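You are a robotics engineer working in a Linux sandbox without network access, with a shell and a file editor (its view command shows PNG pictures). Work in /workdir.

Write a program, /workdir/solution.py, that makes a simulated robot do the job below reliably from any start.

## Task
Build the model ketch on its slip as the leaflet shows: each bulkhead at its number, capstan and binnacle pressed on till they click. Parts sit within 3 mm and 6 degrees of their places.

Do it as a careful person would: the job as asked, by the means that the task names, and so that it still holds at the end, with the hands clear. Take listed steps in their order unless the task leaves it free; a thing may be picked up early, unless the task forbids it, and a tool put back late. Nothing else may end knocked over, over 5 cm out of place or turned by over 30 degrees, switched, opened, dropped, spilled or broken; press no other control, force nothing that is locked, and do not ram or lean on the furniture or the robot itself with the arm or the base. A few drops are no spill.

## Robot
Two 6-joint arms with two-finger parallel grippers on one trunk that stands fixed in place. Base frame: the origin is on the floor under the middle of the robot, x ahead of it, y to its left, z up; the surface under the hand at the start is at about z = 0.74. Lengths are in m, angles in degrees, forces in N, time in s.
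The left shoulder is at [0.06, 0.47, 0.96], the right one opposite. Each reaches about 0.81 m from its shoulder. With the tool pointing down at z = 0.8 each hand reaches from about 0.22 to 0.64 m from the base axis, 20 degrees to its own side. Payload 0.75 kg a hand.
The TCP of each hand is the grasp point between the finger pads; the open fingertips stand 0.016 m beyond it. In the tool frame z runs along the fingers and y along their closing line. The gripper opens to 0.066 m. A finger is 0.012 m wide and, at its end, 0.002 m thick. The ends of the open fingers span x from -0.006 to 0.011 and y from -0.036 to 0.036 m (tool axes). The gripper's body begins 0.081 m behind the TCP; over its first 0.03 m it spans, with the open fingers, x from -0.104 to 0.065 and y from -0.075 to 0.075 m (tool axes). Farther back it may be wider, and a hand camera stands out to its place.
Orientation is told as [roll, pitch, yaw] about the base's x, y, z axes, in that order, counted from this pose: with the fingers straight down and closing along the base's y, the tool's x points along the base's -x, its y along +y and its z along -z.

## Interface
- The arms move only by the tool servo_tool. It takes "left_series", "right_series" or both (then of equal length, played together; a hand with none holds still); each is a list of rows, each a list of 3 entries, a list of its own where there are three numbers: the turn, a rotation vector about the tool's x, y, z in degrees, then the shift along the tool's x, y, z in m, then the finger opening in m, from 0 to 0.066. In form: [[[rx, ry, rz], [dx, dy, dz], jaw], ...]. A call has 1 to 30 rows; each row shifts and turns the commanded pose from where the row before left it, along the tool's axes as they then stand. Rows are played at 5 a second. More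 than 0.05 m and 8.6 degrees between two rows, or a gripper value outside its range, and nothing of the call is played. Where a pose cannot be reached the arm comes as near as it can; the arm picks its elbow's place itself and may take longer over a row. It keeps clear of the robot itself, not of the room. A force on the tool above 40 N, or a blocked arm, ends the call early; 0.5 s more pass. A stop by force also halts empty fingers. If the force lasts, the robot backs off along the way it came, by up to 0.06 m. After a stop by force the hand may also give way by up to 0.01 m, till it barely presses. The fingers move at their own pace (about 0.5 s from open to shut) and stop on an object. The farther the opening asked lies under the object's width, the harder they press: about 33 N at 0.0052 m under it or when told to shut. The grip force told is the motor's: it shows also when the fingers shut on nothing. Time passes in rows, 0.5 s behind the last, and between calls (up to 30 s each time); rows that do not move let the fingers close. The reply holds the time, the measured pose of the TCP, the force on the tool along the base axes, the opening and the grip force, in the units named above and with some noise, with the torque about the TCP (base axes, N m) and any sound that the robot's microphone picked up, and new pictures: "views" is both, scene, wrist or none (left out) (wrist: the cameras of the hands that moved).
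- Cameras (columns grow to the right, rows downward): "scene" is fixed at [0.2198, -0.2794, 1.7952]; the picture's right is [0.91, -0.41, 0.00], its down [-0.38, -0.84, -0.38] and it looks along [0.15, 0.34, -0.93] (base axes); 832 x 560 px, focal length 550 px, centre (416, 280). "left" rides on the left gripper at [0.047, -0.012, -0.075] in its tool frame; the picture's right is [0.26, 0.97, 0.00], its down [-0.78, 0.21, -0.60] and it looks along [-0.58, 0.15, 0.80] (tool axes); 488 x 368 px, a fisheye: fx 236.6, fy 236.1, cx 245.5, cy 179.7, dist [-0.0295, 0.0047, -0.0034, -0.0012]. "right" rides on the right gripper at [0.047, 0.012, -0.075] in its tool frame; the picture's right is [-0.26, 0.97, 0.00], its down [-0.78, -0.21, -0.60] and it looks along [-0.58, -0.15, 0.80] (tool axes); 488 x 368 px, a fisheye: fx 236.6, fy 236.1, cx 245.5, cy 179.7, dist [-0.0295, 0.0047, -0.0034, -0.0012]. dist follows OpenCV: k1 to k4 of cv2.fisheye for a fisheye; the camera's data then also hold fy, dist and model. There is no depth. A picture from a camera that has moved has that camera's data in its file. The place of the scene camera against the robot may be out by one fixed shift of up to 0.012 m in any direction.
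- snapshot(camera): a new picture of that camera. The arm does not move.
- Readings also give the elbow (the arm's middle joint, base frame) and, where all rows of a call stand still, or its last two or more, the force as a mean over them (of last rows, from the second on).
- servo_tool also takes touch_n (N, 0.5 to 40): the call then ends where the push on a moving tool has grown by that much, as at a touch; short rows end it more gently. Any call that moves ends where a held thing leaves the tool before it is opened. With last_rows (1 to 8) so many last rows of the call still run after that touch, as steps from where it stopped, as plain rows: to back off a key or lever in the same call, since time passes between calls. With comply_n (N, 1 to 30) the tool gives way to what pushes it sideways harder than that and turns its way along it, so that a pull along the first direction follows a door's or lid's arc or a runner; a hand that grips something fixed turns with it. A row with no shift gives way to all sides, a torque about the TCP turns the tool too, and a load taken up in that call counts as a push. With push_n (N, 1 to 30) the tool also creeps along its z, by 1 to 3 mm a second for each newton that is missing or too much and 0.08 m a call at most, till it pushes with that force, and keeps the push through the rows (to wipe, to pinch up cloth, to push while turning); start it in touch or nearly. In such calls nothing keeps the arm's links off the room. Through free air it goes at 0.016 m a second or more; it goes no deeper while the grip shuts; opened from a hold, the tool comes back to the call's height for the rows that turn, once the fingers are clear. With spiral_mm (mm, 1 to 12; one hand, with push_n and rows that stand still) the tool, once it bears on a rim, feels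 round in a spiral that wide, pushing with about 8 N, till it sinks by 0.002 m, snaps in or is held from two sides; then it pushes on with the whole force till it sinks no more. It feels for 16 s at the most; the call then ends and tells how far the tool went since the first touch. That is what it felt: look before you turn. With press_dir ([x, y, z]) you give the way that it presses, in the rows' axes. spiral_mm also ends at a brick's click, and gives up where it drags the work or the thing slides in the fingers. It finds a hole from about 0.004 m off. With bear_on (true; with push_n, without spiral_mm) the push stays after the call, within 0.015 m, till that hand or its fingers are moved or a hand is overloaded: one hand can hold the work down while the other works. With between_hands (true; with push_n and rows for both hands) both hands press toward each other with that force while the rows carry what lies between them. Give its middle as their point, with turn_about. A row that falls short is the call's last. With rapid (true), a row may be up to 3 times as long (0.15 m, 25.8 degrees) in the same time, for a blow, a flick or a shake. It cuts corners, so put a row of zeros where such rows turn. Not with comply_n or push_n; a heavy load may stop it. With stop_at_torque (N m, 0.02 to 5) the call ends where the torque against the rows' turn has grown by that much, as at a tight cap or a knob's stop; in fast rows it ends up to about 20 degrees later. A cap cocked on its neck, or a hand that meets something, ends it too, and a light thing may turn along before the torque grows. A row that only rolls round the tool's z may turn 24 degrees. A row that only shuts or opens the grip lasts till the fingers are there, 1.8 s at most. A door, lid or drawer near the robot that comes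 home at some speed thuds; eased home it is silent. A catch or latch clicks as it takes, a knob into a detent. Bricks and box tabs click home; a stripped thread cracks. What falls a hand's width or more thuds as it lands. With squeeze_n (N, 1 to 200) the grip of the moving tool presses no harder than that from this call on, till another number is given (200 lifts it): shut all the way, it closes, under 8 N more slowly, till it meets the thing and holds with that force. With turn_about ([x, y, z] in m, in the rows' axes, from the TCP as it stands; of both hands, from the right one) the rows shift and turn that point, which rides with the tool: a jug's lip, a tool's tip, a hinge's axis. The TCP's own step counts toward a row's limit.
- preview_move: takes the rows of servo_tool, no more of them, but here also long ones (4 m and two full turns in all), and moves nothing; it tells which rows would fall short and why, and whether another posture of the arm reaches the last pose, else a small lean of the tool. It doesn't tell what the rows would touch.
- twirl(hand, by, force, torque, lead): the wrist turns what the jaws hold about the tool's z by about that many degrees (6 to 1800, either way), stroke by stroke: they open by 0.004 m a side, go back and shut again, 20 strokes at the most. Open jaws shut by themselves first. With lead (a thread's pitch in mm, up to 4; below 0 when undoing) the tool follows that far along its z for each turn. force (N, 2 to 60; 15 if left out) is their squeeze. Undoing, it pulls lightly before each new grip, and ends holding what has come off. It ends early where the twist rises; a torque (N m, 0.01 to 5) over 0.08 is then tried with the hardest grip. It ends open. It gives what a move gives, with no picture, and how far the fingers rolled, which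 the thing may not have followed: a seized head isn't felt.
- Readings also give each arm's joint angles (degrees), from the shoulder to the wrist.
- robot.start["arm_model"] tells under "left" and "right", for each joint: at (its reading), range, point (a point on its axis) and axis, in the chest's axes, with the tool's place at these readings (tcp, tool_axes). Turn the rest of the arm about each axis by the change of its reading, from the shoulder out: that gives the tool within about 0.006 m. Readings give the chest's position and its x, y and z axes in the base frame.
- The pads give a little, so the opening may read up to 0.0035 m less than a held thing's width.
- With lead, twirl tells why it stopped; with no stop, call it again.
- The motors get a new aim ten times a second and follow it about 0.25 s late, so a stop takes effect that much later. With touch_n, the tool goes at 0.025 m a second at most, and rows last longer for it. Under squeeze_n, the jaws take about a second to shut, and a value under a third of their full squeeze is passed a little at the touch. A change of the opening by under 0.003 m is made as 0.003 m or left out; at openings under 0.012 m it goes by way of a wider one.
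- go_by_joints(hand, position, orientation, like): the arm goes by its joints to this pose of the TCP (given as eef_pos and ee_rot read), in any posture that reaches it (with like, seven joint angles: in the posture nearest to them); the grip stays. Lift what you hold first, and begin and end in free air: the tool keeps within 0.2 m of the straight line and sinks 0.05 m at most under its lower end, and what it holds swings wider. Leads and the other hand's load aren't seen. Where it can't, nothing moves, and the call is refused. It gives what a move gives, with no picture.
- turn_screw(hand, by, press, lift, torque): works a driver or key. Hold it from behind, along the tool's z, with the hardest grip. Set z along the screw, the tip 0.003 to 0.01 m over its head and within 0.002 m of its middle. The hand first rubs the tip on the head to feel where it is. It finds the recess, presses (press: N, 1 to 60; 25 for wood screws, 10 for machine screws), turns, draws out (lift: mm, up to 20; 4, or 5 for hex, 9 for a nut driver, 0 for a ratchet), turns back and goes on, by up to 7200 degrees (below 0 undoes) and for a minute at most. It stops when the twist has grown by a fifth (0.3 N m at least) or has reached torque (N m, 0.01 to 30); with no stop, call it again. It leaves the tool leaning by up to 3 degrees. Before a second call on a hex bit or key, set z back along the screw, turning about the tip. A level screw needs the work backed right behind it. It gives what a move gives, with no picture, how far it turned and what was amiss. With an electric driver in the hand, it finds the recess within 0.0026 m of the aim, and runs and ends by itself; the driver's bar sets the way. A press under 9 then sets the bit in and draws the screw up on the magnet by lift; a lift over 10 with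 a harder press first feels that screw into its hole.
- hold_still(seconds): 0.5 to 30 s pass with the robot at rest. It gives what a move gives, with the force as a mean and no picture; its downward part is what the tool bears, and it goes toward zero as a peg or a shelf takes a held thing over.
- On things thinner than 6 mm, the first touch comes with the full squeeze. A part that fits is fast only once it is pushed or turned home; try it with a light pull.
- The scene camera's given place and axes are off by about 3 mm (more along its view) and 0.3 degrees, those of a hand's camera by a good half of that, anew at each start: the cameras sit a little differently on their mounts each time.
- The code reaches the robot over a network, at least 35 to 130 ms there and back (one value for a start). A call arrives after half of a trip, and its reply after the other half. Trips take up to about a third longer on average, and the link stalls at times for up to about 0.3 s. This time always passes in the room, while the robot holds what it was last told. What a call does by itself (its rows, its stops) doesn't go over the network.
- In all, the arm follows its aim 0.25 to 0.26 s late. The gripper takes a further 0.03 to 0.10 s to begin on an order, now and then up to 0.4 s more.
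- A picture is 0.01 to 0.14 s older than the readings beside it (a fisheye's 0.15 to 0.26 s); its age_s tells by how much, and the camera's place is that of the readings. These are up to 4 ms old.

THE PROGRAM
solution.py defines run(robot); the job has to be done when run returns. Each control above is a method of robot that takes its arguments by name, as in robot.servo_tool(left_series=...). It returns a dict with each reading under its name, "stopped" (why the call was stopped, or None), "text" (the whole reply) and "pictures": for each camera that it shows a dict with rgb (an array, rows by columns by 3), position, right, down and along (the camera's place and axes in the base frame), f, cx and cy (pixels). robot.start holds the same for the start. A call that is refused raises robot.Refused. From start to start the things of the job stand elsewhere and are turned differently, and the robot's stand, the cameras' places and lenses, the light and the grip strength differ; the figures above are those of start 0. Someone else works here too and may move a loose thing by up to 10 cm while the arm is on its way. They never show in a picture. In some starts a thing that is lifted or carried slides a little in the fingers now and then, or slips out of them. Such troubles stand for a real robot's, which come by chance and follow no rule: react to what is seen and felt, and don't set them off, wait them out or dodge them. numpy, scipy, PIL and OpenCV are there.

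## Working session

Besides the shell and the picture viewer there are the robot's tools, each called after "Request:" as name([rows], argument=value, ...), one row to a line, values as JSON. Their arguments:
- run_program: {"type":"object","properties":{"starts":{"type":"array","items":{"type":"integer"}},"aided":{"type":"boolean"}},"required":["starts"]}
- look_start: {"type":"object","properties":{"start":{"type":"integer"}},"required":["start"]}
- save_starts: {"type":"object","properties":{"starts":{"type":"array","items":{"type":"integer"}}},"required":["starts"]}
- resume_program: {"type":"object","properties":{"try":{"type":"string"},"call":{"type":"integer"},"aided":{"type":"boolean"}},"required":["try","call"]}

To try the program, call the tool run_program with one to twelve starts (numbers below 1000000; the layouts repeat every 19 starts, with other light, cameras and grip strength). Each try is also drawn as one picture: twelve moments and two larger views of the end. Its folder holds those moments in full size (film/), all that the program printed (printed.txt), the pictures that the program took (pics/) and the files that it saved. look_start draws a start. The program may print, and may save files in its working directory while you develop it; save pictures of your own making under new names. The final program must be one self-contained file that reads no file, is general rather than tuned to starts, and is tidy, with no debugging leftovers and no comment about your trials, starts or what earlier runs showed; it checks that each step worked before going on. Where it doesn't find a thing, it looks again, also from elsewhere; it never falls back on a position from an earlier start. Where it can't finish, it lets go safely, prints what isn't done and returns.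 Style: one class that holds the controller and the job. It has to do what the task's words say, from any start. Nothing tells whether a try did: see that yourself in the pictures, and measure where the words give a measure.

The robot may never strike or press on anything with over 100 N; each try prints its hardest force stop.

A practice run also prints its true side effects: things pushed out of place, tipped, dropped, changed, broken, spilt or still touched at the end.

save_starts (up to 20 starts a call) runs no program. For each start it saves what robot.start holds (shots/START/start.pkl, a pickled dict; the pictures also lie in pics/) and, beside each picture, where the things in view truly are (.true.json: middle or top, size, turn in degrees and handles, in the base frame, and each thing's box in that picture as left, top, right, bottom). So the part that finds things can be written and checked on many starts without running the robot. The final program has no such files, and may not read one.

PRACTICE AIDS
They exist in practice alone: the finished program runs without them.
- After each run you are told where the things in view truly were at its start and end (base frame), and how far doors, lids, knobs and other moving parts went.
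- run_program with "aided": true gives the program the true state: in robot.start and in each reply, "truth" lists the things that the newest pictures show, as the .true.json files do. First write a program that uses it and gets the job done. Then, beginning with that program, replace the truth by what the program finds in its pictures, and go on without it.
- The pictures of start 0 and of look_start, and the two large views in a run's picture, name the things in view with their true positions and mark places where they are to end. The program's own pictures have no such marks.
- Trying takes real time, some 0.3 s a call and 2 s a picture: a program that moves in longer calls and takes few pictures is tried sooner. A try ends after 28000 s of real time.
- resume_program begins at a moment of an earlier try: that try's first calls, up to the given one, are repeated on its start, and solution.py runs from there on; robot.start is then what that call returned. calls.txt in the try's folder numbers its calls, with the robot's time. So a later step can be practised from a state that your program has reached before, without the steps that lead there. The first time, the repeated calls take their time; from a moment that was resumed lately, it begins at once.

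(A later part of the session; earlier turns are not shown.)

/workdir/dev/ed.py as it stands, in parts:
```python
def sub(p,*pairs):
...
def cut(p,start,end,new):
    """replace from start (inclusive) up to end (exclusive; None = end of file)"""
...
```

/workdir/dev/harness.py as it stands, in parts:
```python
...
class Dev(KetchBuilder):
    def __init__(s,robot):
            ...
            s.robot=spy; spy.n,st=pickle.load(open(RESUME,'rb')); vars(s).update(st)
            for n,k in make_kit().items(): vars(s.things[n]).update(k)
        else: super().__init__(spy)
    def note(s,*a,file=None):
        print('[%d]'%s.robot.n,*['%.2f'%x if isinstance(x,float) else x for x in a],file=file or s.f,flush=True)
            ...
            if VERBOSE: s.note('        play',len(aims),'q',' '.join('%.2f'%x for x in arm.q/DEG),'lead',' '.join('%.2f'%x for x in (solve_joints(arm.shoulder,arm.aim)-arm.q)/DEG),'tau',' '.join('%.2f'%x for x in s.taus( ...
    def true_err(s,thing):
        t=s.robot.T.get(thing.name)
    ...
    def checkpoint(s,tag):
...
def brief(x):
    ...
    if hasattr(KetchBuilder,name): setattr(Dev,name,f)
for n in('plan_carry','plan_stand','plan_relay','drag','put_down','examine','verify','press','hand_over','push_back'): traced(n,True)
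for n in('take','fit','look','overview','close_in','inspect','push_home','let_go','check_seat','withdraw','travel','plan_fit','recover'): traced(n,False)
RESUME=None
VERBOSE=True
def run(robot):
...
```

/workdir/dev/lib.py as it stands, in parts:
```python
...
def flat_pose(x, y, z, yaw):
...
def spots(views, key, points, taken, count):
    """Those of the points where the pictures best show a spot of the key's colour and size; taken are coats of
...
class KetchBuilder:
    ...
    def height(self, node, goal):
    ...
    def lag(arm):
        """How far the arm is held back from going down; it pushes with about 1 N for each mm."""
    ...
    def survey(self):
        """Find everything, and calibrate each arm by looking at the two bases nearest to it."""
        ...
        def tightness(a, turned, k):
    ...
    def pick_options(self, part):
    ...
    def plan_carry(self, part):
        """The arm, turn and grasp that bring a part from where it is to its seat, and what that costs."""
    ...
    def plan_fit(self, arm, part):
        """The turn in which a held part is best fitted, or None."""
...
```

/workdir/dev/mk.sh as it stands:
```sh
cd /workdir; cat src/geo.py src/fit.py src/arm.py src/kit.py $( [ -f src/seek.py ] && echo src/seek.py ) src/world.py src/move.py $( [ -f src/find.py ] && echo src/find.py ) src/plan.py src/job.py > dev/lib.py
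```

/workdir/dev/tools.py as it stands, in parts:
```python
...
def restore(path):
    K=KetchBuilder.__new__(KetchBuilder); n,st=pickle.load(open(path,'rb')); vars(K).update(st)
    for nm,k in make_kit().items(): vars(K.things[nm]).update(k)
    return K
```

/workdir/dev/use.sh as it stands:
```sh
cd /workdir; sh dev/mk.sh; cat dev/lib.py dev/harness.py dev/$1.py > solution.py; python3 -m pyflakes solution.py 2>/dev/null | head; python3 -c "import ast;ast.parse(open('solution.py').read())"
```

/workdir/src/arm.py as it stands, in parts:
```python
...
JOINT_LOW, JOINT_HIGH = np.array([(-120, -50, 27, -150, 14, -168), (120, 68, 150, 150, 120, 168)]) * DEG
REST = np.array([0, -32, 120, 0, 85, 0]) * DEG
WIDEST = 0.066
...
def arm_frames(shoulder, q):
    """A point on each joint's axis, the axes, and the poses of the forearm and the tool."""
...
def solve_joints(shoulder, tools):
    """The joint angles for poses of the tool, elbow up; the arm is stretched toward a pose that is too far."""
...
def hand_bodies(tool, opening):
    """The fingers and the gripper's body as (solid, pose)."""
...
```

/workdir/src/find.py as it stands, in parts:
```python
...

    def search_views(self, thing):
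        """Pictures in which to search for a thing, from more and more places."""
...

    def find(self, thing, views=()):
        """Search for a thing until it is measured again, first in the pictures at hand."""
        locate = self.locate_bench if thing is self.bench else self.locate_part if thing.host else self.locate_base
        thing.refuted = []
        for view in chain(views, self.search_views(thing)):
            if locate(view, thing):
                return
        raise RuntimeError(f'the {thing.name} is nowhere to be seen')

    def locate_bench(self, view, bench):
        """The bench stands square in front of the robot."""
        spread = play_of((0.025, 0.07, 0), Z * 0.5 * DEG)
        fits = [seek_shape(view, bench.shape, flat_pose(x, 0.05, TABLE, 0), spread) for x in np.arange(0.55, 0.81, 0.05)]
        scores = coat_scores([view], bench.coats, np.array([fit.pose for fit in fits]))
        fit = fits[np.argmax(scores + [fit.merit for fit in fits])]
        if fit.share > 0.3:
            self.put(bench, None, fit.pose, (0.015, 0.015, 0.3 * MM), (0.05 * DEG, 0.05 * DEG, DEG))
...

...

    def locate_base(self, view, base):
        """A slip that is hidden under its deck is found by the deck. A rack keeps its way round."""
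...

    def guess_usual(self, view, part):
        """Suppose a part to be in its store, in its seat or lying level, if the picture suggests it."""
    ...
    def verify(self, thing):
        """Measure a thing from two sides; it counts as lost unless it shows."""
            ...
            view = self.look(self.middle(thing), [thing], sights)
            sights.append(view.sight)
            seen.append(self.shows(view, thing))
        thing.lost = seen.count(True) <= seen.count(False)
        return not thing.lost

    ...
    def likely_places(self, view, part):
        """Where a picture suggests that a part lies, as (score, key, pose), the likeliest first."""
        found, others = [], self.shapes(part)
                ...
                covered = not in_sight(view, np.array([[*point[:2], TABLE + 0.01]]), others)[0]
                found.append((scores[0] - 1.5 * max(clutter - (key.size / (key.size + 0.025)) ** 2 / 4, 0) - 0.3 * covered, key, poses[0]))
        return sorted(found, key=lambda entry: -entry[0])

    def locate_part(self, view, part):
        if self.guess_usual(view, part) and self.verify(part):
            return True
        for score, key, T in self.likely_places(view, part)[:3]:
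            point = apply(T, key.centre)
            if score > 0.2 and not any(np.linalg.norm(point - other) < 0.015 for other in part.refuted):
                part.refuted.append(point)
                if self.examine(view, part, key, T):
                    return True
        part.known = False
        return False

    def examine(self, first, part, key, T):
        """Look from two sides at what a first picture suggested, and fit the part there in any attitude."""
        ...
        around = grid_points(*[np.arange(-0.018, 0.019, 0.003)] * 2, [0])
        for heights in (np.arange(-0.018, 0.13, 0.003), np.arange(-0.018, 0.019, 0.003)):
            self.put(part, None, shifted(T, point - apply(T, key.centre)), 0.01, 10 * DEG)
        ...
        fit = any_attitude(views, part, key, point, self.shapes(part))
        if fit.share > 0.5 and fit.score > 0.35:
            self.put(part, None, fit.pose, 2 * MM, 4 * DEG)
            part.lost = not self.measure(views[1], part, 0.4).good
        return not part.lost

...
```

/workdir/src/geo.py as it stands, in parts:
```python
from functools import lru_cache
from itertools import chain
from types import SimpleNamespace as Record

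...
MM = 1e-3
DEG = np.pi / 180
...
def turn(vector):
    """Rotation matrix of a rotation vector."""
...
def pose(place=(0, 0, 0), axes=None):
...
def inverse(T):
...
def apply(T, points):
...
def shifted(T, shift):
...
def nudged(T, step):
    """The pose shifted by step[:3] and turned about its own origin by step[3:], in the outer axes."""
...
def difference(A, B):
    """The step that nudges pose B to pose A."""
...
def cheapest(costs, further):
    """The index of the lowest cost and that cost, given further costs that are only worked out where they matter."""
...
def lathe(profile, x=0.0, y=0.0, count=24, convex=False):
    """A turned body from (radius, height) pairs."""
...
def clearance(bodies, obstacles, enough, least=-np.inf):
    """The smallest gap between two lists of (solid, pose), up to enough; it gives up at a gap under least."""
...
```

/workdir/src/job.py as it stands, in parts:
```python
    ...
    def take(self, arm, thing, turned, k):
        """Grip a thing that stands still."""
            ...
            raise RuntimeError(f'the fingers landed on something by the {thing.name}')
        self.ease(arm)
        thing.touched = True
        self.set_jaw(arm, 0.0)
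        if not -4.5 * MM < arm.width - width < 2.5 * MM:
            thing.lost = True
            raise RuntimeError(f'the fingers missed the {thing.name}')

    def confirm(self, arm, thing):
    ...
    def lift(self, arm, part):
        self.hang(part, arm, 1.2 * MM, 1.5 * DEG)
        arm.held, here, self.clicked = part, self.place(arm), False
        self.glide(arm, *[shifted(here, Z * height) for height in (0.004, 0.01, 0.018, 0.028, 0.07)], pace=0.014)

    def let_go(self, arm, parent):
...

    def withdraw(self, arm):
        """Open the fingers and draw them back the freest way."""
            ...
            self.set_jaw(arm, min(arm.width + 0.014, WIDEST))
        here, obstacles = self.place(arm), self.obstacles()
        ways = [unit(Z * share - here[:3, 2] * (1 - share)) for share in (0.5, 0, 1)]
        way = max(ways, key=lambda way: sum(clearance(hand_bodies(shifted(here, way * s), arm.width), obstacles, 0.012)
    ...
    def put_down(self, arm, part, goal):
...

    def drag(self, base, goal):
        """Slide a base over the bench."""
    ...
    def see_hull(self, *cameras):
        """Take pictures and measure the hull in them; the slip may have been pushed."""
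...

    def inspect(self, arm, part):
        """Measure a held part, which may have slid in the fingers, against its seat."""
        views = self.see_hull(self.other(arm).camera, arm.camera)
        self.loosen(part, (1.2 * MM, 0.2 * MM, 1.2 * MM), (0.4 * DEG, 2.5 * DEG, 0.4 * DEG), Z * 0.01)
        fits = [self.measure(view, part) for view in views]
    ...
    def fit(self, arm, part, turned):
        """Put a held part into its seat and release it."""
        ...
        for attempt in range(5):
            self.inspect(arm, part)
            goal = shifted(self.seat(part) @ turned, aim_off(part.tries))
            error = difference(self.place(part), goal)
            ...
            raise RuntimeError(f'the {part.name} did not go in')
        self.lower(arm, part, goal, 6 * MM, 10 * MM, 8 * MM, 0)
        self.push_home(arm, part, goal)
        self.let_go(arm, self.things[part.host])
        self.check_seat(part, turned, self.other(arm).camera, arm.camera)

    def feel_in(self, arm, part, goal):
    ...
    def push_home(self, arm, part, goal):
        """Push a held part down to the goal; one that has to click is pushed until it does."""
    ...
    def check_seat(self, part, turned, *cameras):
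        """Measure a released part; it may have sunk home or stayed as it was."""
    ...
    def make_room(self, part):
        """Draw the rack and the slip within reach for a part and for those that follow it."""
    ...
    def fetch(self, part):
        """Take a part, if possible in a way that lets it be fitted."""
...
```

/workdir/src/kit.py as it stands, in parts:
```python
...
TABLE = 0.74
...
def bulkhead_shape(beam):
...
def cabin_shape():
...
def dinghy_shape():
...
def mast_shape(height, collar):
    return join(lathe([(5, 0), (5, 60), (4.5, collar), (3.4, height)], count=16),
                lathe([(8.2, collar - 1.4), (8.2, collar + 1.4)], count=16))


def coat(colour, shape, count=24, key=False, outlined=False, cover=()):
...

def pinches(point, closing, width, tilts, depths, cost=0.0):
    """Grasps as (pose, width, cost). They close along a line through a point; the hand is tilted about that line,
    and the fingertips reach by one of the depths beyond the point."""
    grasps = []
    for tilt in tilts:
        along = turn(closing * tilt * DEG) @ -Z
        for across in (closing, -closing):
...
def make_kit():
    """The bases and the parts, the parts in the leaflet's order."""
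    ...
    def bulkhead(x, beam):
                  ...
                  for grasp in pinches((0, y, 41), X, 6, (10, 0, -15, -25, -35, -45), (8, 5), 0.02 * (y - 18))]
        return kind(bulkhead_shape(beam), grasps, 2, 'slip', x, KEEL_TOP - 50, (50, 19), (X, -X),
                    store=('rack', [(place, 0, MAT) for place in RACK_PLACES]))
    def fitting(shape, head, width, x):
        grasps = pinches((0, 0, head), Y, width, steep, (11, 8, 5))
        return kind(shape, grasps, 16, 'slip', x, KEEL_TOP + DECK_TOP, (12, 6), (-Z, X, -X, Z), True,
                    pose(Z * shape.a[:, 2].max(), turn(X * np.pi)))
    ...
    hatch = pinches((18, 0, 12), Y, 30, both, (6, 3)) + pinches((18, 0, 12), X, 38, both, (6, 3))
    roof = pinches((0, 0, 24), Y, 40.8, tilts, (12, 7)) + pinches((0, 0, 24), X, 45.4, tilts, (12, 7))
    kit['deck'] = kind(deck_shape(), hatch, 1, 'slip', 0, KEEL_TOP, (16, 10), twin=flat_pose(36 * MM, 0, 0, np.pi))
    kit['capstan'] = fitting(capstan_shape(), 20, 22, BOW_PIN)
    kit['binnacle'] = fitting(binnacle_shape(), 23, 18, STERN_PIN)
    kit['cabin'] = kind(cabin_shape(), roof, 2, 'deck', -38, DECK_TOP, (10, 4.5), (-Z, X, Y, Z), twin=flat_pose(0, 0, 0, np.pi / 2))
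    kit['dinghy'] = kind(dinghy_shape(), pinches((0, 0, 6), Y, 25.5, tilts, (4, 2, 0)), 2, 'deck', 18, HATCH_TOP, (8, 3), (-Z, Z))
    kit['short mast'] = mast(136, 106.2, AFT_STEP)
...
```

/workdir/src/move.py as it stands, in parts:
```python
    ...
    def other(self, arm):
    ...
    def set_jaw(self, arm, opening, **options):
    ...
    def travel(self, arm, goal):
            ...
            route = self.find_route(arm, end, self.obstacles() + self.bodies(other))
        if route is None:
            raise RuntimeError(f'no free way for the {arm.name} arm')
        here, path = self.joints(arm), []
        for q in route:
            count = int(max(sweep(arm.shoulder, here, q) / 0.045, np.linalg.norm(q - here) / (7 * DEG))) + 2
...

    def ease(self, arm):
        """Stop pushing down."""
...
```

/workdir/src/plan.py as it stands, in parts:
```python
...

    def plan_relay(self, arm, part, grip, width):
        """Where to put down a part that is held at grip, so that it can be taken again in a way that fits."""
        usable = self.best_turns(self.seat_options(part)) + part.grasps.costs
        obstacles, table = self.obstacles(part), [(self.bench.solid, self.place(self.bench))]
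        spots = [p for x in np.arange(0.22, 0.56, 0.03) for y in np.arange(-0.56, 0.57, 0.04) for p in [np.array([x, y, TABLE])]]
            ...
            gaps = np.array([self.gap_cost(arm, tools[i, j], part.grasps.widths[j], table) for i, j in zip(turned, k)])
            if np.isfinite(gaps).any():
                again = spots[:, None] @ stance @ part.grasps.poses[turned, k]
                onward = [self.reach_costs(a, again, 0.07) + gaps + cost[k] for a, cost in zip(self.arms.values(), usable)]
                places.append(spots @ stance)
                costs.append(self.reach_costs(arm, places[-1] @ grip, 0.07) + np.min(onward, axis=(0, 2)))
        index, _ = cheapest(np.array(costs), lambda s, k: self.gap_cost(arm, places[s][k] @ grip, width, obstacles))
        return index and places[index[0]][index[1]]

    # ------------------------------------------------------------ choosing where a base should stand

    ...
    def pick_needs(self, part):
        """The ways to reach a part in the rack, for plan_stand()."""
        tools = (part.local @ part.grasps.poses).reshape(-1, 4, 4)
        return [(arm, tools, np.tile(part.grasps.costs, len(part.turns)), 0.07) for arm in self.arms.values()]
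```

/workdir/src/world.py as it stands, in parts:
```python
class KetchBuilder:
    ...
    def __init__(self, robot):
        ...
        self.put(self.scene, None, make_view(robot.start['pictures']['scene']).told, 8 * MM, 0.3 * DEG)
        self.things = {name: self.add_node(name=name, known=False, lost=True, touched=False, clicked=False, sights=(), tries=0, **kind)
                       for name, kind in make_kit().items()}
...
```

```bash
cd /workdir/dev && cat > /tmp/e1.py <<'E'
from ed import *
# ---------------- kit
sub('kit.py',
"""                lathe([(8.2, collar - 1.4), (8.2, collar + 1.4)], count=16))

""","""                lathe([(8.2, collar - 1.4), (8.2, collar + 1.4)], count=16), lathe([(4.4, height), (4.4, height + 2.4)], count=16))

""",
'''def pinches(point, closing, width, tilts, depths, cost=0.0):
    """Grasps as (pose, width, cost). They close along a line through a point; the hand is tilted about that line,
    and the fingertips reach by one of the depths beyond the point."""''',
'''def pinches(point, closing, width, tilts, depths, cost=0.0, ahead=-Z):
    """Grasps as (pose, width, cost). They close along a line through a point; the fingers point ahead but for a tilt
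    about that line, and their tips reach by one of the depths beyond the point."""''',
"along = turn(closing * tilt * DEG) @ -Z","along = turn(closing * tilt * DEG) @ ahead",
"""        return kind(bulkhead_shape(beam), grasps, 2,""",
"""        grasps += pinches((0, 18, 41), X, 6, (-70, -110, -150), (6,), 0.5) + pinches((0, 8, 25), Z, 50, (0, 25, -25), (1.5, -0.5), 1, -X)
        return kind(bulkhead_shape(beam), grasps, 2,""",
"""        grasps = pinches((0, 0, head), Y, width, steep, (11, 8, 5))
""","""        grasps = pinches((0, 0, head), Y, width, steep, (11, 8, 5)) + pinches((0, 0, 2), Y, width, (0, 35, 70), (6,), 1, Z)
""",
"""    roof = pinches((0, 0, 24), Y, 40.8, tilts, (12, 7)) + pinches((0, 0, 24), X, 45.4, tilts, (12, 7))
""","""    house = [grasp for closing, roof, walls in ((X, 45.4, 42), (Y, 40.8, 38)) for grasp in
             pinches((0, 0, 24), closing, roof, tilts + (60, 80), (12, 7)) + pinches((0, 0, 8), closing, walls, (0, 30, 60, 90), (6,), 1, Z)]
    boat = pinches((0, 0, 6), Y, 25.5, tilts + (60,), (4, 2, 0)) + pinches((0, 0, 6), X, 47.5, tilts + (60,), (4, 1), 0.6)
    boat += pinches((0, 0, 3), Y, 25.5, (0, 30, 60), (5,), 1, Z) + pinches((0, 0, 3), X, 47.5, (0, 30, 60), (5,), 1, Z)
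""",
"kind(cabin_shape(), roof,","kind(cabin_shape(), house,",
"kind(dinghy_shape(), pinches((0, 0, 6), Y, 25.5, tilts, (4, 2, 0)), 2,","kind(dinghy_shape(), boat, 2,")
# ---------------- arm
sub('arm.py',"REST = np.array","STIFFNESS = np.array([43, 265, 227, 10.4, 37, 10.4])\nREST = np.array")
sub('world.py',"clicked=False, sights=(), tries=0, **kind)","clicked=False, pressed=False,\n                                           sights=(), tries=0, **kind)")
# ---------------- move
sub('move.py',
"""        if route is None:
            raise RuntimeError(f'no free way""","""        if route is None:
            route = self.find_route(arm, end, self.obstacles() + self.bodies(other), 0.008)
        if route is None:
            raise RuntimeError(f'no free way""",
"""    def ease(self, arm):""",'''    def press(self, arm, tool, force):
        """Add to the push straight down. Each joint is led by as much as it will give, and the tool is kept over its pose."""
        frames = arm_frames(arm.shoulder, self.joints(arm))
        motions = np.c_[np.cross(frames.axes, frames.tool[:3, 3] - frames.points), frames.axes]
        miss = difference(tool, frames.tool) * (1, 1, 0, 1, 1, 1)
        self.play(arm, [nudged(arm.aim, 0.5 * miss - force * (motions[:, 2] / STIFFNESS) @ motions)], rest=0, stride=8 * MM)

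    def ease(self, arm):''')
# ---------------- plan
cut('plan.py',"    def plan_relay(self","        obstacles, table",'''    def fit_costs(self, part):
        """For each arm and grasp, how awkward it is to fit a part that is held so."""
        return self.best_turns(self.seat_options(part)) + part.grasps.costs

    def plan_detour(self, arm, part, grip, width):
        """How to go on with a part that cannot be fitted as it is held at grip: a method with its arguments, or None."""
        usable = self.fit_costs(part)
        goal, cost = self.plan_relay(arm, part, grip, width, usable)
        meeting, other_cost = self.plan_handover(arm, part, grip, width, usable[int(arm.name == 'left')])
        if other_cost < cost:
            return self.hand_over, arm, part, *meeting
        return (self.put_down, arm, part, goal) if cost < 20 else None

    def plan_handover(self, giver, part, grip, width, usable):
        """Where to hold out a part, and the turn and grasp with which the other hand takes it; and what that costs."""
        taker, holding = self.other(giver), hand_bodies(grip, min(width + 0.014, WIDEST))
        fingers, costs = part.grasps.poses, np.tile(usable, (len(part.turns), 1))
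        for turned, k in zip(*np.nonzero(np.isfinite(costs))):
            way = [hand_bodies(fingers[turned, k] @ pose(-Z * back), min(part.grasps.widths[k] + 0.014, WIDEST)) for back in (0, 0.02, 0.04)]
            gap = clearance(sum(way, []), holding, 0.012, 3 * MM)
            free = gap > 3 * MM and clearance(sum(way, []), [(part.solid, np.eye(4))], MM, MM) >= MM
            costs[turned, k] += np.exp((5 * MM - gap) / (2 * MM)) if free else np.inf
        turned, k = np.unravel_index(np.argsort(costs, axis=None)[:30], costs.shape)
        random = np.random.default_rng(0)
        holds = np.tile(np.eye(4), (12000, 1, 1))
        holds[:, :3, :3] = Rotation.random(len(holds), random).as_matrix()
        holds[:, :3, 3] = random.uniform((0.26, -0.15, 0.92), (0.46, 0.15, 1.08), (len(holds), 3))
        giving = self.reach_costs(giver, holds @ grip, 0)
        holds, giving = holds[giving < 1.5], giving[giving < 1.5]
        taking = [self.reach_costs(taker, holds[:, None] @ fingers[turned, k] @ pose(-Z * back), 0) for back in (0, 0.09)]
        obstacles = self.obstacles(part)

        def crowding(h, g):
            tools = holds[h] @ grip, holds[h] @ fingers[turned[g], k[g]] @ pose(-Z * 0.09)
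            first, second = [self.bodies(arm, solve_joints(arm.shoulder, tool), WIDEST) for arm, tool in zip((giver, taker), tools)]
            return 0 if min(clearance(first + second, obstacles, 0.05), clearance(first, second, 0.05) + 0.01) >= 0.045 else np.inf

        total = giving[:, None] + np.maximum(*taking) + costs[turned, k]
        index, cost = cheapest(np.where(total < total.min(initial=20) + 1.5, total, np.inf), crowding)
        return index and (holds[index[0]], turned[index[1]], k[index[1]]), cost

    def plan_relay(self, arm, part, grip, width, usable):
        """Where to put down a part that is held at grip, if possible so that it can be taken again in a way that fits;
        and what that costs, which is 20 or more where it cannot."""
''')
cut('plan.py',"            if np.isfinite(gaps).any():","    # ------------------------------------------------------------ choosing where a base",'''            again = spots[:, None] @ stance @ part.grasps.poses[turned, k]
            onward = [self.reach_costs(a, again, 0.07) + gaps + cost[k] for a, cost in zip(self.arms.values(), usable)]
            places.append(spots @ stance)
            costs.append(self.reach_costs(arm, places[-1] @ grip, 0.07) + np.min(onward, axis=(0, 2), initial=20))
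        index, cost = cheapest(np.array(costs), lambda s, k: self.gap_cost(arm, places[s][k] @ grip, width, obstacles))
        return index and places[index[0]][index[1]], cost

''')
sub('plan.py',
"""        tools = (part.local @ part.grasps.poses).reshape(-1, 4, 4)
        return [(arm, tools, np.tile(part.grasps.costs, len(part.turns)), 0.07) for arm in self.arms.values()]""",
"""        downward = part.grasps.poses[0, :, 2, 2] < -0.5
        tools = (part.local @ part.grasps.poses[:, downward]).reshape(-1, 4, 4)
        return [(arm, tools, np.tile(part.grasps.costs[downward], len(part.turns)), 0.07) for arm in self.arms.values()]""")
# ---------------- find
cut('find.py',"    def search_views(self","    def locate_bench",'''    def find(self, thing, views=()):
        """Search for a thing until it is measured again: in the pictures at hand, then in new ones from more and more places."""
        locate = self.locate_bench if thing is self.bench else self.locate_part if thing.host else self.locate_base
        places = [self.middle(thing)[:2]] * thing.known + [(0.4, y) for y in (-0.4, -0.15, 0.15, 0.4)]
        looks = [partial(self.look, np.r_[place, TABLE + 0.03], ranges=(0.26, 0.32)) for place in places if self.arms['left'].calibrated]
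        thing.refuted = []
        for look in [None] * bool(views) + [self.overview, *looks, partial(self.overview, 1)]:
            try:
                if locate(thing, *([look()] if look else views)):
                    return
            except RuntimeError as trouble:
                print(f'looking for the {thing.name}: {trouble}')
                thing.lost = True
        raise LookupError(f'the {thing.name} is nowhere to be seen')

''')
sub('find.py',"def locate_bench(self, view, bench):","def locate_bench(self, bench, view):","def locate_base(self, view, base):","def locate_base(self, base, view):",
"""                found.append((scores[0] - 1.5 * max(clutter - (key.size / (key.size + 0.025)) ** 2 / 4, 0) - 0.3 * covered, key, poses[0]))
        return sorted(found, key=lambda entry: -entry[0])
""","""                astray = (np.abs(apply(inverse(self.place(self.board)), point)[:2]) > (0.21, 0.2)).any()
                doubt = 1.5 * max(clutter - (key.size / (key.size + 0.025)) ** 2 / 4, 0) + 0.3 * covered
                if scores[0] - doubt > 0.2:
                    found.append((scores[0] - doubt - 0.5 * (astray and not part.touched), view, key, poses[0]))
        return found
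""",
'''as (score, key, pose), the likeliest first."""''','''as (score, view, key, pose); parts are laid out on their board."""''',
"""    def locate_part(self, view, part):
        if self.guess_usual(view, part) and self.verify(part):
            return True
        for score, key, T in self.likely_places(view, part)[:3]:
            point = apply(T, key.centre)
            if score > 0.2 and not any(np.linalg.norm(point - other) < 0.015 for other in part.refuted):
                part.refuted.append(point)
                if self.examine(view, part, key, T):
                    return True
""","""    def locate_part(self, part, *views):
        if self.guess_usual(views[0], part) and self.verify(part):
            return True
        places = [place for view in views for place in self.likely_places(view, part)]
        for _, view, key, T in sorted(places, key=lambda place: -place[0])[:2 + len(views)]:
            point = apply(T, key.centre)
            if sum(np.linalg.norm(point - other) < 0.02 for other in part.refuted) < 2:
                part.refuted.append(point)
                if self.examine(view, part, key, T):
                    return True
""",
"for heights in (np.arange(-0.018, 0.13, 0.003),","for heights in (np.arange(-0.018, 0.13 if part.touched else 0.03, 0.003),",
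"""        if fit.share > 0.5 and fit.score > 0.35:""","""        if fit.share > 0.33 and fit.score > 0.35:""",
"self.measure(views[1], part, 0.4).good","self.measure(views[1], part, max(0.4, 1 - 1.2 * fit.share)).good",
"""                    sights.append(view.sight)
                    views.append(view)
""","""                    sights.append(view.sight)
                    views += [view] * (base is self.board)
""")
sub('geo.py',"from functools import lru_cache\nfrom itertools import chain\n","from functools import lru_cache, partial\n")
# ---------------- job
sub('job.py',
"""        self.ease(arm)
        thing.touched = True
        self.set_jaw(arm, 0.0)
""","""        self.ease(arm)
        self.grip(arm, thing, width)

    def grip(self, arm, thing, width):
        thing.touched, self.clicked = True, False
        self.set_jaw(arm, 0.0)
""",
"arm.held, here, self.clicked = part, self.place(arm), False","arm.held, here, part.pressed, part.clicked = part, self.place(arm), False, False",
"here, obstacles = self.place(arm), self.obstacles()\n","here, obstacles = self.place(arm), self.obstacles() + self.bodies(self.other(arm))\n",
"""    def drag(self, base, goal):""",'''    def hand_over(self, giver, part, hold, turned, k):
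        """Hold a part out and take it with the other hand."""
        taker, grip, width = self.other(giver), part.grasps.poses[turned, k], part.grasps.widths[k]
        self.travel(giver, self.tool_for(giver, part, hold))
        taker.jaw = WIDEST
        self.travel(taker, self.place(part) @ grip @ pose(-Z * 0.09))
        self.see_held(giver, part, [self.snap(giver.camera), self.snap(taker.camera)])
        if np.linalg.norm(difference(self.place(part), hold) * (1, 1, 1, 0.1, 0.1, 0.1)) > 0.025:
            raise RuntimeError(f'the {part.name} has shifted in the hand')
        taker.jaw, goal = min(width + 0.014, WIDEST), self.place(part) @ grip
        self.glide(taker, goal @ pose(-Z * 0.05), goal @ pose(-Z * 0.022))
        for back in (0.014, 0.007, 0):
            self.play(taker, [shifted(taker.aim, 0.8 * difference(goal @ pose(-Z * back), self.place(taker))[:3])], stride=5 * MM)
        self.grip(taker, part, width)
        self.hang(part, taker, 2 * MM, 4 * DEG)
        giver.held, taker.held = None, part
        self.withdraw(giver, (0,))

    def drag(self, base, goal):''',
"def withdraw(self, arm):","def withdraw(self, arm, rises=(0.5, 0, 1)):",
"for share in (0.5, 0, 1)]","for share in rises]",
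'''        """Measure a held part, which may have slid in the fingers, against its seat."""
        views = self.see_hull(self.other(arm).camera, arm.camera)
''','''        """Measure a held part, which may have slid in the fingers."""
''',"def inspect(self, arm, part):","def see_held(self, arm, part, views):",
"            self.inspect(arm, part)\n","            self.see_held(arm, part, self.see_hull(self.other(arm).camera, arm.camera))\n",
"""        self.lower(arm, part, goal, 6 * MM, 10 * MM, 8 * MM, 0)
        self.push_home(arm, part, goal)
        self.let_go(arm, self.things[part.host])
        self.check_seat(part, turned, self.other(arm).camera, arm.camera)
""","""        self.lower(arm, part, goal, 6 * MM, 10 * MM, 8 * MM, 0)
        self.push_home(arm, part, turned, 3)
""",
"""        if part.known""","""        if part.known""") if False else None
E
grep -n "^from\|^import" ../src/geo.py; grep -n "chain" ../src/*.py
```

```text
1:from functools import lru_cache
2:from itertools import chain
3:from types import SimpleNamespace as Record
5:import cv2
6:import numpy as np
7:from scipy.spatial import ConvexHull
8:from scipy.spatial.transform import Rotation
../src/find.py:50:        for view in chain(views, self.search_views(thing)):
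../src/geo.py:2:from itertools import chain
```

```bash
cd /workdir/dev && python3 - <<'E'
s=open('/tmp/e1.py').read()
i=s.index('"""        self.lower(arm, part, goal, 6 * MM, 10 * MM, 8 * MM, 0)\n        self.push_home(arm, part, goal)')
s=s[:i]+'''"""        self.push_home(arm, part, goal)
        self.let_go(arm, self.things[part.host])
        self.check_seat(part, turned, self.other(arm).camera, arm.camera)
""","""        self.push_home(arm, part, 3)
""")
'''
s=s.replace("thing.touched, self.clicked = True, False","thing.touched, thing.snags = True, 0")
s=s.replace("clicked=False, pressed=False,\\n                                           sights=(), tries=0, **kind)","clicked=False, pressed=False,\\n                                           sights=(), tries=0, snags=0, **kind)")
s+='''
sub('world.py',"        self.clicked = False\\n","",
"""            arm.width = reply[name + '_width']
""","""            arm.width = reply[name + '_width']
            if arm.held and any(sound in reply['text'] for sound in ('snap', 'click')):
                arm.held.clicked = True
""","""        self.clicked |= 'snap' in reply['text'] or 'click' in reply['text']
""","")
sub('kit.py',"(50, 19), (X, -X),","(50, 19), (X, -X, -Z),","(34, 24), (X, -X),","(34, 24), (X, -X, -Z),")
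cut('job.py',"    def push_home(self","    # ------------------------------------------------------------ the job",\'\'\'    def push_home(self, arm, part, force):
        """Push a held part into its seat with about that force, or until it clicks if it has to; then release it."""
        goal = self.seat(part)
        self.lower(arm, part, goal, -6 * MM, 6 * MM, 4 * MM, 0)
        aim, tool = arm.aim, self.place(arm)
        for _ in range(14 if part.clicks else force // 3):
            if part.clicked or self.reply[arm.name + '_wrist_force'][2] > 34 or self.height(part, goal) < -6 * MM:
                break
            self.press(arm, tool, 3)
        self.play(arm, [shifted(aim, Z * self.height(arm, tool))], rest=0, stride=8 * MM)
        self.let_go(arm, self.things[part.host])
        self.check_seat(part, self.other(arm).camera, arm.camera)

    def push_again(self, arm, part):
        """Push a part that has stuck on its way in; arm is the one that holds it, or None."""
        part.pressed = True
        if arm is None:
            arm = self.seize(part)
            self.hang(part, arm, MM, DEG)
            arm.held = part
        self.push_home(arm, part, 12)

    def check_seat(self, part, *cameras):
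        """Measure a released part; it may have sunk home or stayed as it was."""
        host, released, views = self.things[part.host], part.local, self.see_hull(*cameras)
        rise = max(released[2, 3] - part.seat[2, 3], 0) / 2
        home = shifted(part.seat @ self.nearest_turn(part), Z * rise)
        for local, shift, angle in ((home, (0.6 * MM, 0.6 * MM, rise + 1.5 * MM), DEG), (released, 5 * MM, 8 * DEG)):
            self.put(part, host, local, shift, angle)
            if any([self.measure(view, part).good for view in views]):
                return
        part.lost = True

    def nearest_turn(self, part):
        axes = (inverse(self.seat(part)) @ self.place(part))[:3, :3]
        return max(part.turns, key=lambda turned: np.sum(turned[:3, :3] * axes))

    def misfit(self, part):
        """The step from a part's seat to the part."""
        return difference(self.place(part), self.seat(part) @ self.nearest_turn(part)) * (1, 1, 1, 1, 1, len(part.turns) <= 2)

    def caught(self, part):
        step = self.misfit(part)
        return np.linalg.norm(step[:2]) < 2.5 * MM and step[2] < part.caught and np.linalg.norm(step[3:]) < 6 * DEG

    def seated(self, part):
        if part.lost or self.holder(part):
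            return False
        step = self.misfit(part)
        home = part.clicked or not part.clicks or part.pressed and step[2] < 0.7 * MM
        return home and np.linalg.norm(step[:3]) < 2.2 * MM and np.linalg.norm(step[3:]) < 4 * DEG

    def holder(self, part):
        return next((arm for arm in self.arms.values() if arm.held is part), None)

\'\'\')
cut('job.py',"    def fetch(self",None,\'\'\'    def seize(self, part):
        """Grip a part, if possible in a way that lets it be fitted; tells with which arm."""
        if len(part.turns) > 2 and abs(self.place(part)[2, 2]) < 0.95:
            axes = self.place(part)
            part.local = part.local @ flat_pose(0, 0, 0, np.arctan2(axes[2, 1], axes[2, 0]))
        plan, cost = self.plan_carry(part)
        if (cost > 3 or part.name in ('bulkhead 1', 'deck')) and not self.caught(part):
            self.make_room(part)
            plan, cost = self.plan_carry(part)
        if cost > 6 and not self.caught(part):
            here, grasps = self.pick_options(part), part.grasps

            @lru_cache(maxsize=None)
            def onward(a, k):
                return 0 if self.plan_detour(here.arms[a], part, grasps.poses[0, k], grasps.widths[k]) else np.inf

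            index, detour = cheapest(here.reach + 0.3 * grasps.costs, lambda a, turned, k: (
                np.inf if here.tightness(a, turned, k) == np.inf else here.tightness(a, turned, k) + onward(a, k)))
            if detour + 3 < cost:
                plan = here.arms[index[0]], *index[1:]
        if plan is None:
            raise LookupError(f'no way to take the {part.name}')
        self.take(plan[0], part, *plan[1:])
        return plan[0]

    def set_aside(self, arm):
        """Put down what a hand holds."""
        part = arm.held
        goal, _ = self.plan_relay(arm, part, inverse(part.local), arm.width, self.fit_costs(part))
        if goal is None:
            raise LookupError(f'no place to put down the {part.name}')
        self.put_down(arm, part, goal)

    def advance(self, part):
        """Do the next thing that brings a part to its seat."""
        lost, arm = [thing for thing in (self.slip, self.rack, part) if thing.lost], self.holder(part)
        if lost:
            self.find(lost[0])
        elif self.caught(part) and (not part.pressed or arm and part.clicked):
            self.push_again(arm, part)
        elif arm is None:
            self.lift(self.seize(part), part)
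        elif part.snags >= 3:
            self.set_aside(arm)
        elif (turned := self.plan_fit(arm, part)) is not None:
            self.fit(arm, part, turned)
        elif detour := self.plan_detour(arm, part, inverse(part.local), arm.width):
            detour[0](*detour[1:])
        else:
            self.set_aside(arm)

    def recover(self):
        """After a step that failed: note what was dropped, and bring empty hands clear."""
        for arm in self.arms.values():
            if arm.held and arm.width < 2 * MM:
                self.put(arm.held, None, pose((*self.middle(arm.held)[:2], TABLE)), 0.05, 30 * DEG)
                arm.held.lost, arm.held = True, None
            self.ease(arm)
            if not arm.held and clearance(self.bodies(arm), self.obstacles() + self.bodies(self.other(arm)), 0.015) < 0.015:
                self.withdraw(arm)

    def mount(self, part):
        """Bring a part to its seat, whatever goes wrong on the way; tells whether it is there."""
        patience, failed = 30, False
        while patience > 0 and not self.seated(part):
            patience -= 1
            try:
                if failed:
                    self.recover()
                self.advance(part)
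                failed = False
            except (RuntimeError, LookupError, self.robot.Refused) as trouble:
                print(f'{part.name}: {trouble}')
                patience -= 12 if isinstance(trouble, LookupError) else 1
                part.snags, failed = part.snags + 1, True
        return self.seated(part)
\'\'\')
'''
open('/tmp/e1.py','w').write(s)
E
PYTHONPATH=. python3 /tmp/e1.py && cd .. && python3 - <<'E'
p='/workdir/dev/harness.py'; s=open(p).read()
s=s.replace("'verify','press','hand_over','push_back')","'verify','hand_over','plan_detour','push_again','set_aside')").replace("'inspect',","'see_held',")
s=s.replace("VERBOSE=True","VERBOSE=False")
s=s.replace("""    def true_err(s,thing):""","""    def press(s,arm,tool,force):
        super().press(arm,tool,force); d=difference(s.place(arm),tool)
        s.note('      press',d[:3]/MM,d[3:]/DEG,'lag %.1f'%(s.lag(arm)/MM),'F',s.reply[arm.name+'_wrist_force'],'w %.1f'%(arm.width/MM),file=s.g)
    def travel(s,arm,goal):
        s.note('travel',arm.name,brief(goal),file=s.g)
        try: super().travel(arm,goal)
        except RuntimeError as e:
            if 'no free' in str(e): s.stuck=(arm.name,goal); s.checkpoint('stuck%d'%s.robot.n)
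            raise
    def true_err(s,thing):""").replace("'withdraw','travel',","'withdraw',")
s=s.replace("""            for n,k in make_kit().items(): vars(s.things[n]).update(k)""","""            for n,k in make_kit().items():
                vars(s.things[n]).update(k)
                for f in('pressed','snags'): vars(s.things[n]).setdefault(f,0)""")
open(p,'w').write(s)
p='/workdir/dev/tools.py'; s=open(p).read()
s=s.replace("""    for nm,k in make_kit().items(): vars(K.things[nm]).update(k)""","""    for nm,k in make_kit().items():
        vars(K.things[nm]).update(k)
        for f in('pressed','snags'): vars(K.things[nm]).setdefault(f,0)""")
open(p,'w').write(s)
E
cat > dev/c23.py <<'E'
from tools import *
K=restore('/workdir/runs/021_start0/cp_dinghy.pkl'); p=K.things['dinghy']
t=time.time(); print(K.plan_carry(p)[1], time.time()-t)
here=K.pick_options(p); g=p.grasps
bt=K.best_turns(here); print([(a,k,round(bt[a,k],1),round(g.widths[k]/MM)) for a,k in zip(*np.nonzero(np.isfinite(bt)))])
us=K.fit_costs(p); print([(a,k,round(us[a,k],1),round(g.widths[k]/MM)) for a,k in zip(*np.nonzero(np.isfinite(us)))])
a,k=np.unravel_index(bt.argmin(),bt.shape); arm=here.arms[a]
t=time.time(); r=K.plan_relay(arm,p,g.poses[0,k],g.widths[k],us); print(r,time.time()-t)
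t=time.time(); r=K.plan_handover(arm,p,g.poses[0,k],g.widths[k],us[1-a]); print(r,time.time()-t)
E
sh dev/mk.sh; cd dev; python3 c23.py 2>&1 | sed 's/np.int64//g; s/np.float64//g' | cut -c1-900
```

```text
inf 0.023125410079956055
[]
[((0), (0), (0.6), 26), ((0), (1), (0.7), 26), ((0), (2), (0.7), 26), ((0), (3), (0.6), 26), ((0), (4), (0.7), 26), ((0), (5), (0.7), 26), ((0), (6), (1.8), 26), ((0), (7), (2.0), 26), ((0), (8), (2.2), 26), ((0), (9), (0.3), 26), ((0), (10), (0.5), 26), ((0), (11), (0.6), 26), ((0), (12), (2.6), 26), ((0), (13), (2.8), 26), ((0), (14), (2.9), 26), ((0), (15), (0.7), 26), ((0), (16), (0.8), 26), ((0), (17), (0.9), 26), ((0), (18), (2.2), 26), ((0), (19), (2.3), 26), ((0), (20), (2.4), 26), ((0), (21), (2.2), 26), ((0), (22), (2.3), 26), ((0), (23), (2.4), 26), ((1), (12), (2.5), 26), ((1), (13), (2.6), 26), ((1), (14), (2.8), 26), ((1), (15), (2.5), 26), ((1), (16), (2.6), 26), ((1), (17), (2.8), 26), ((1), (18), (1.6), 26), ((1), (19), (1.7), 26), ((1), (20), (1.8), 26), ((1), (21), (1.6), 26), ((1), (22), (1.7), 26), ((1), (23), (1.8), 26), ((1), (25), (2.2), 26), ((1), (26), (1.9), 26
(None, inf) 0.2733314037322998
(None, inf) 0.21986961364746094
```

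```bash
cd /workdir && cat > dev/m7.py <<'E'
def main(d):
    d.survey(); d.note('SURVEY sim %.0f'%d.reply['time_s'],[a.errors[0]/DEG for a in d.arms.values()])
    d.note('errs',{p.name:d.true_err(p) for p in d.parts[7:]})
    d.checkpoint('survey')
E
sh dev/use.sh m7
```

```text
(no output)
```

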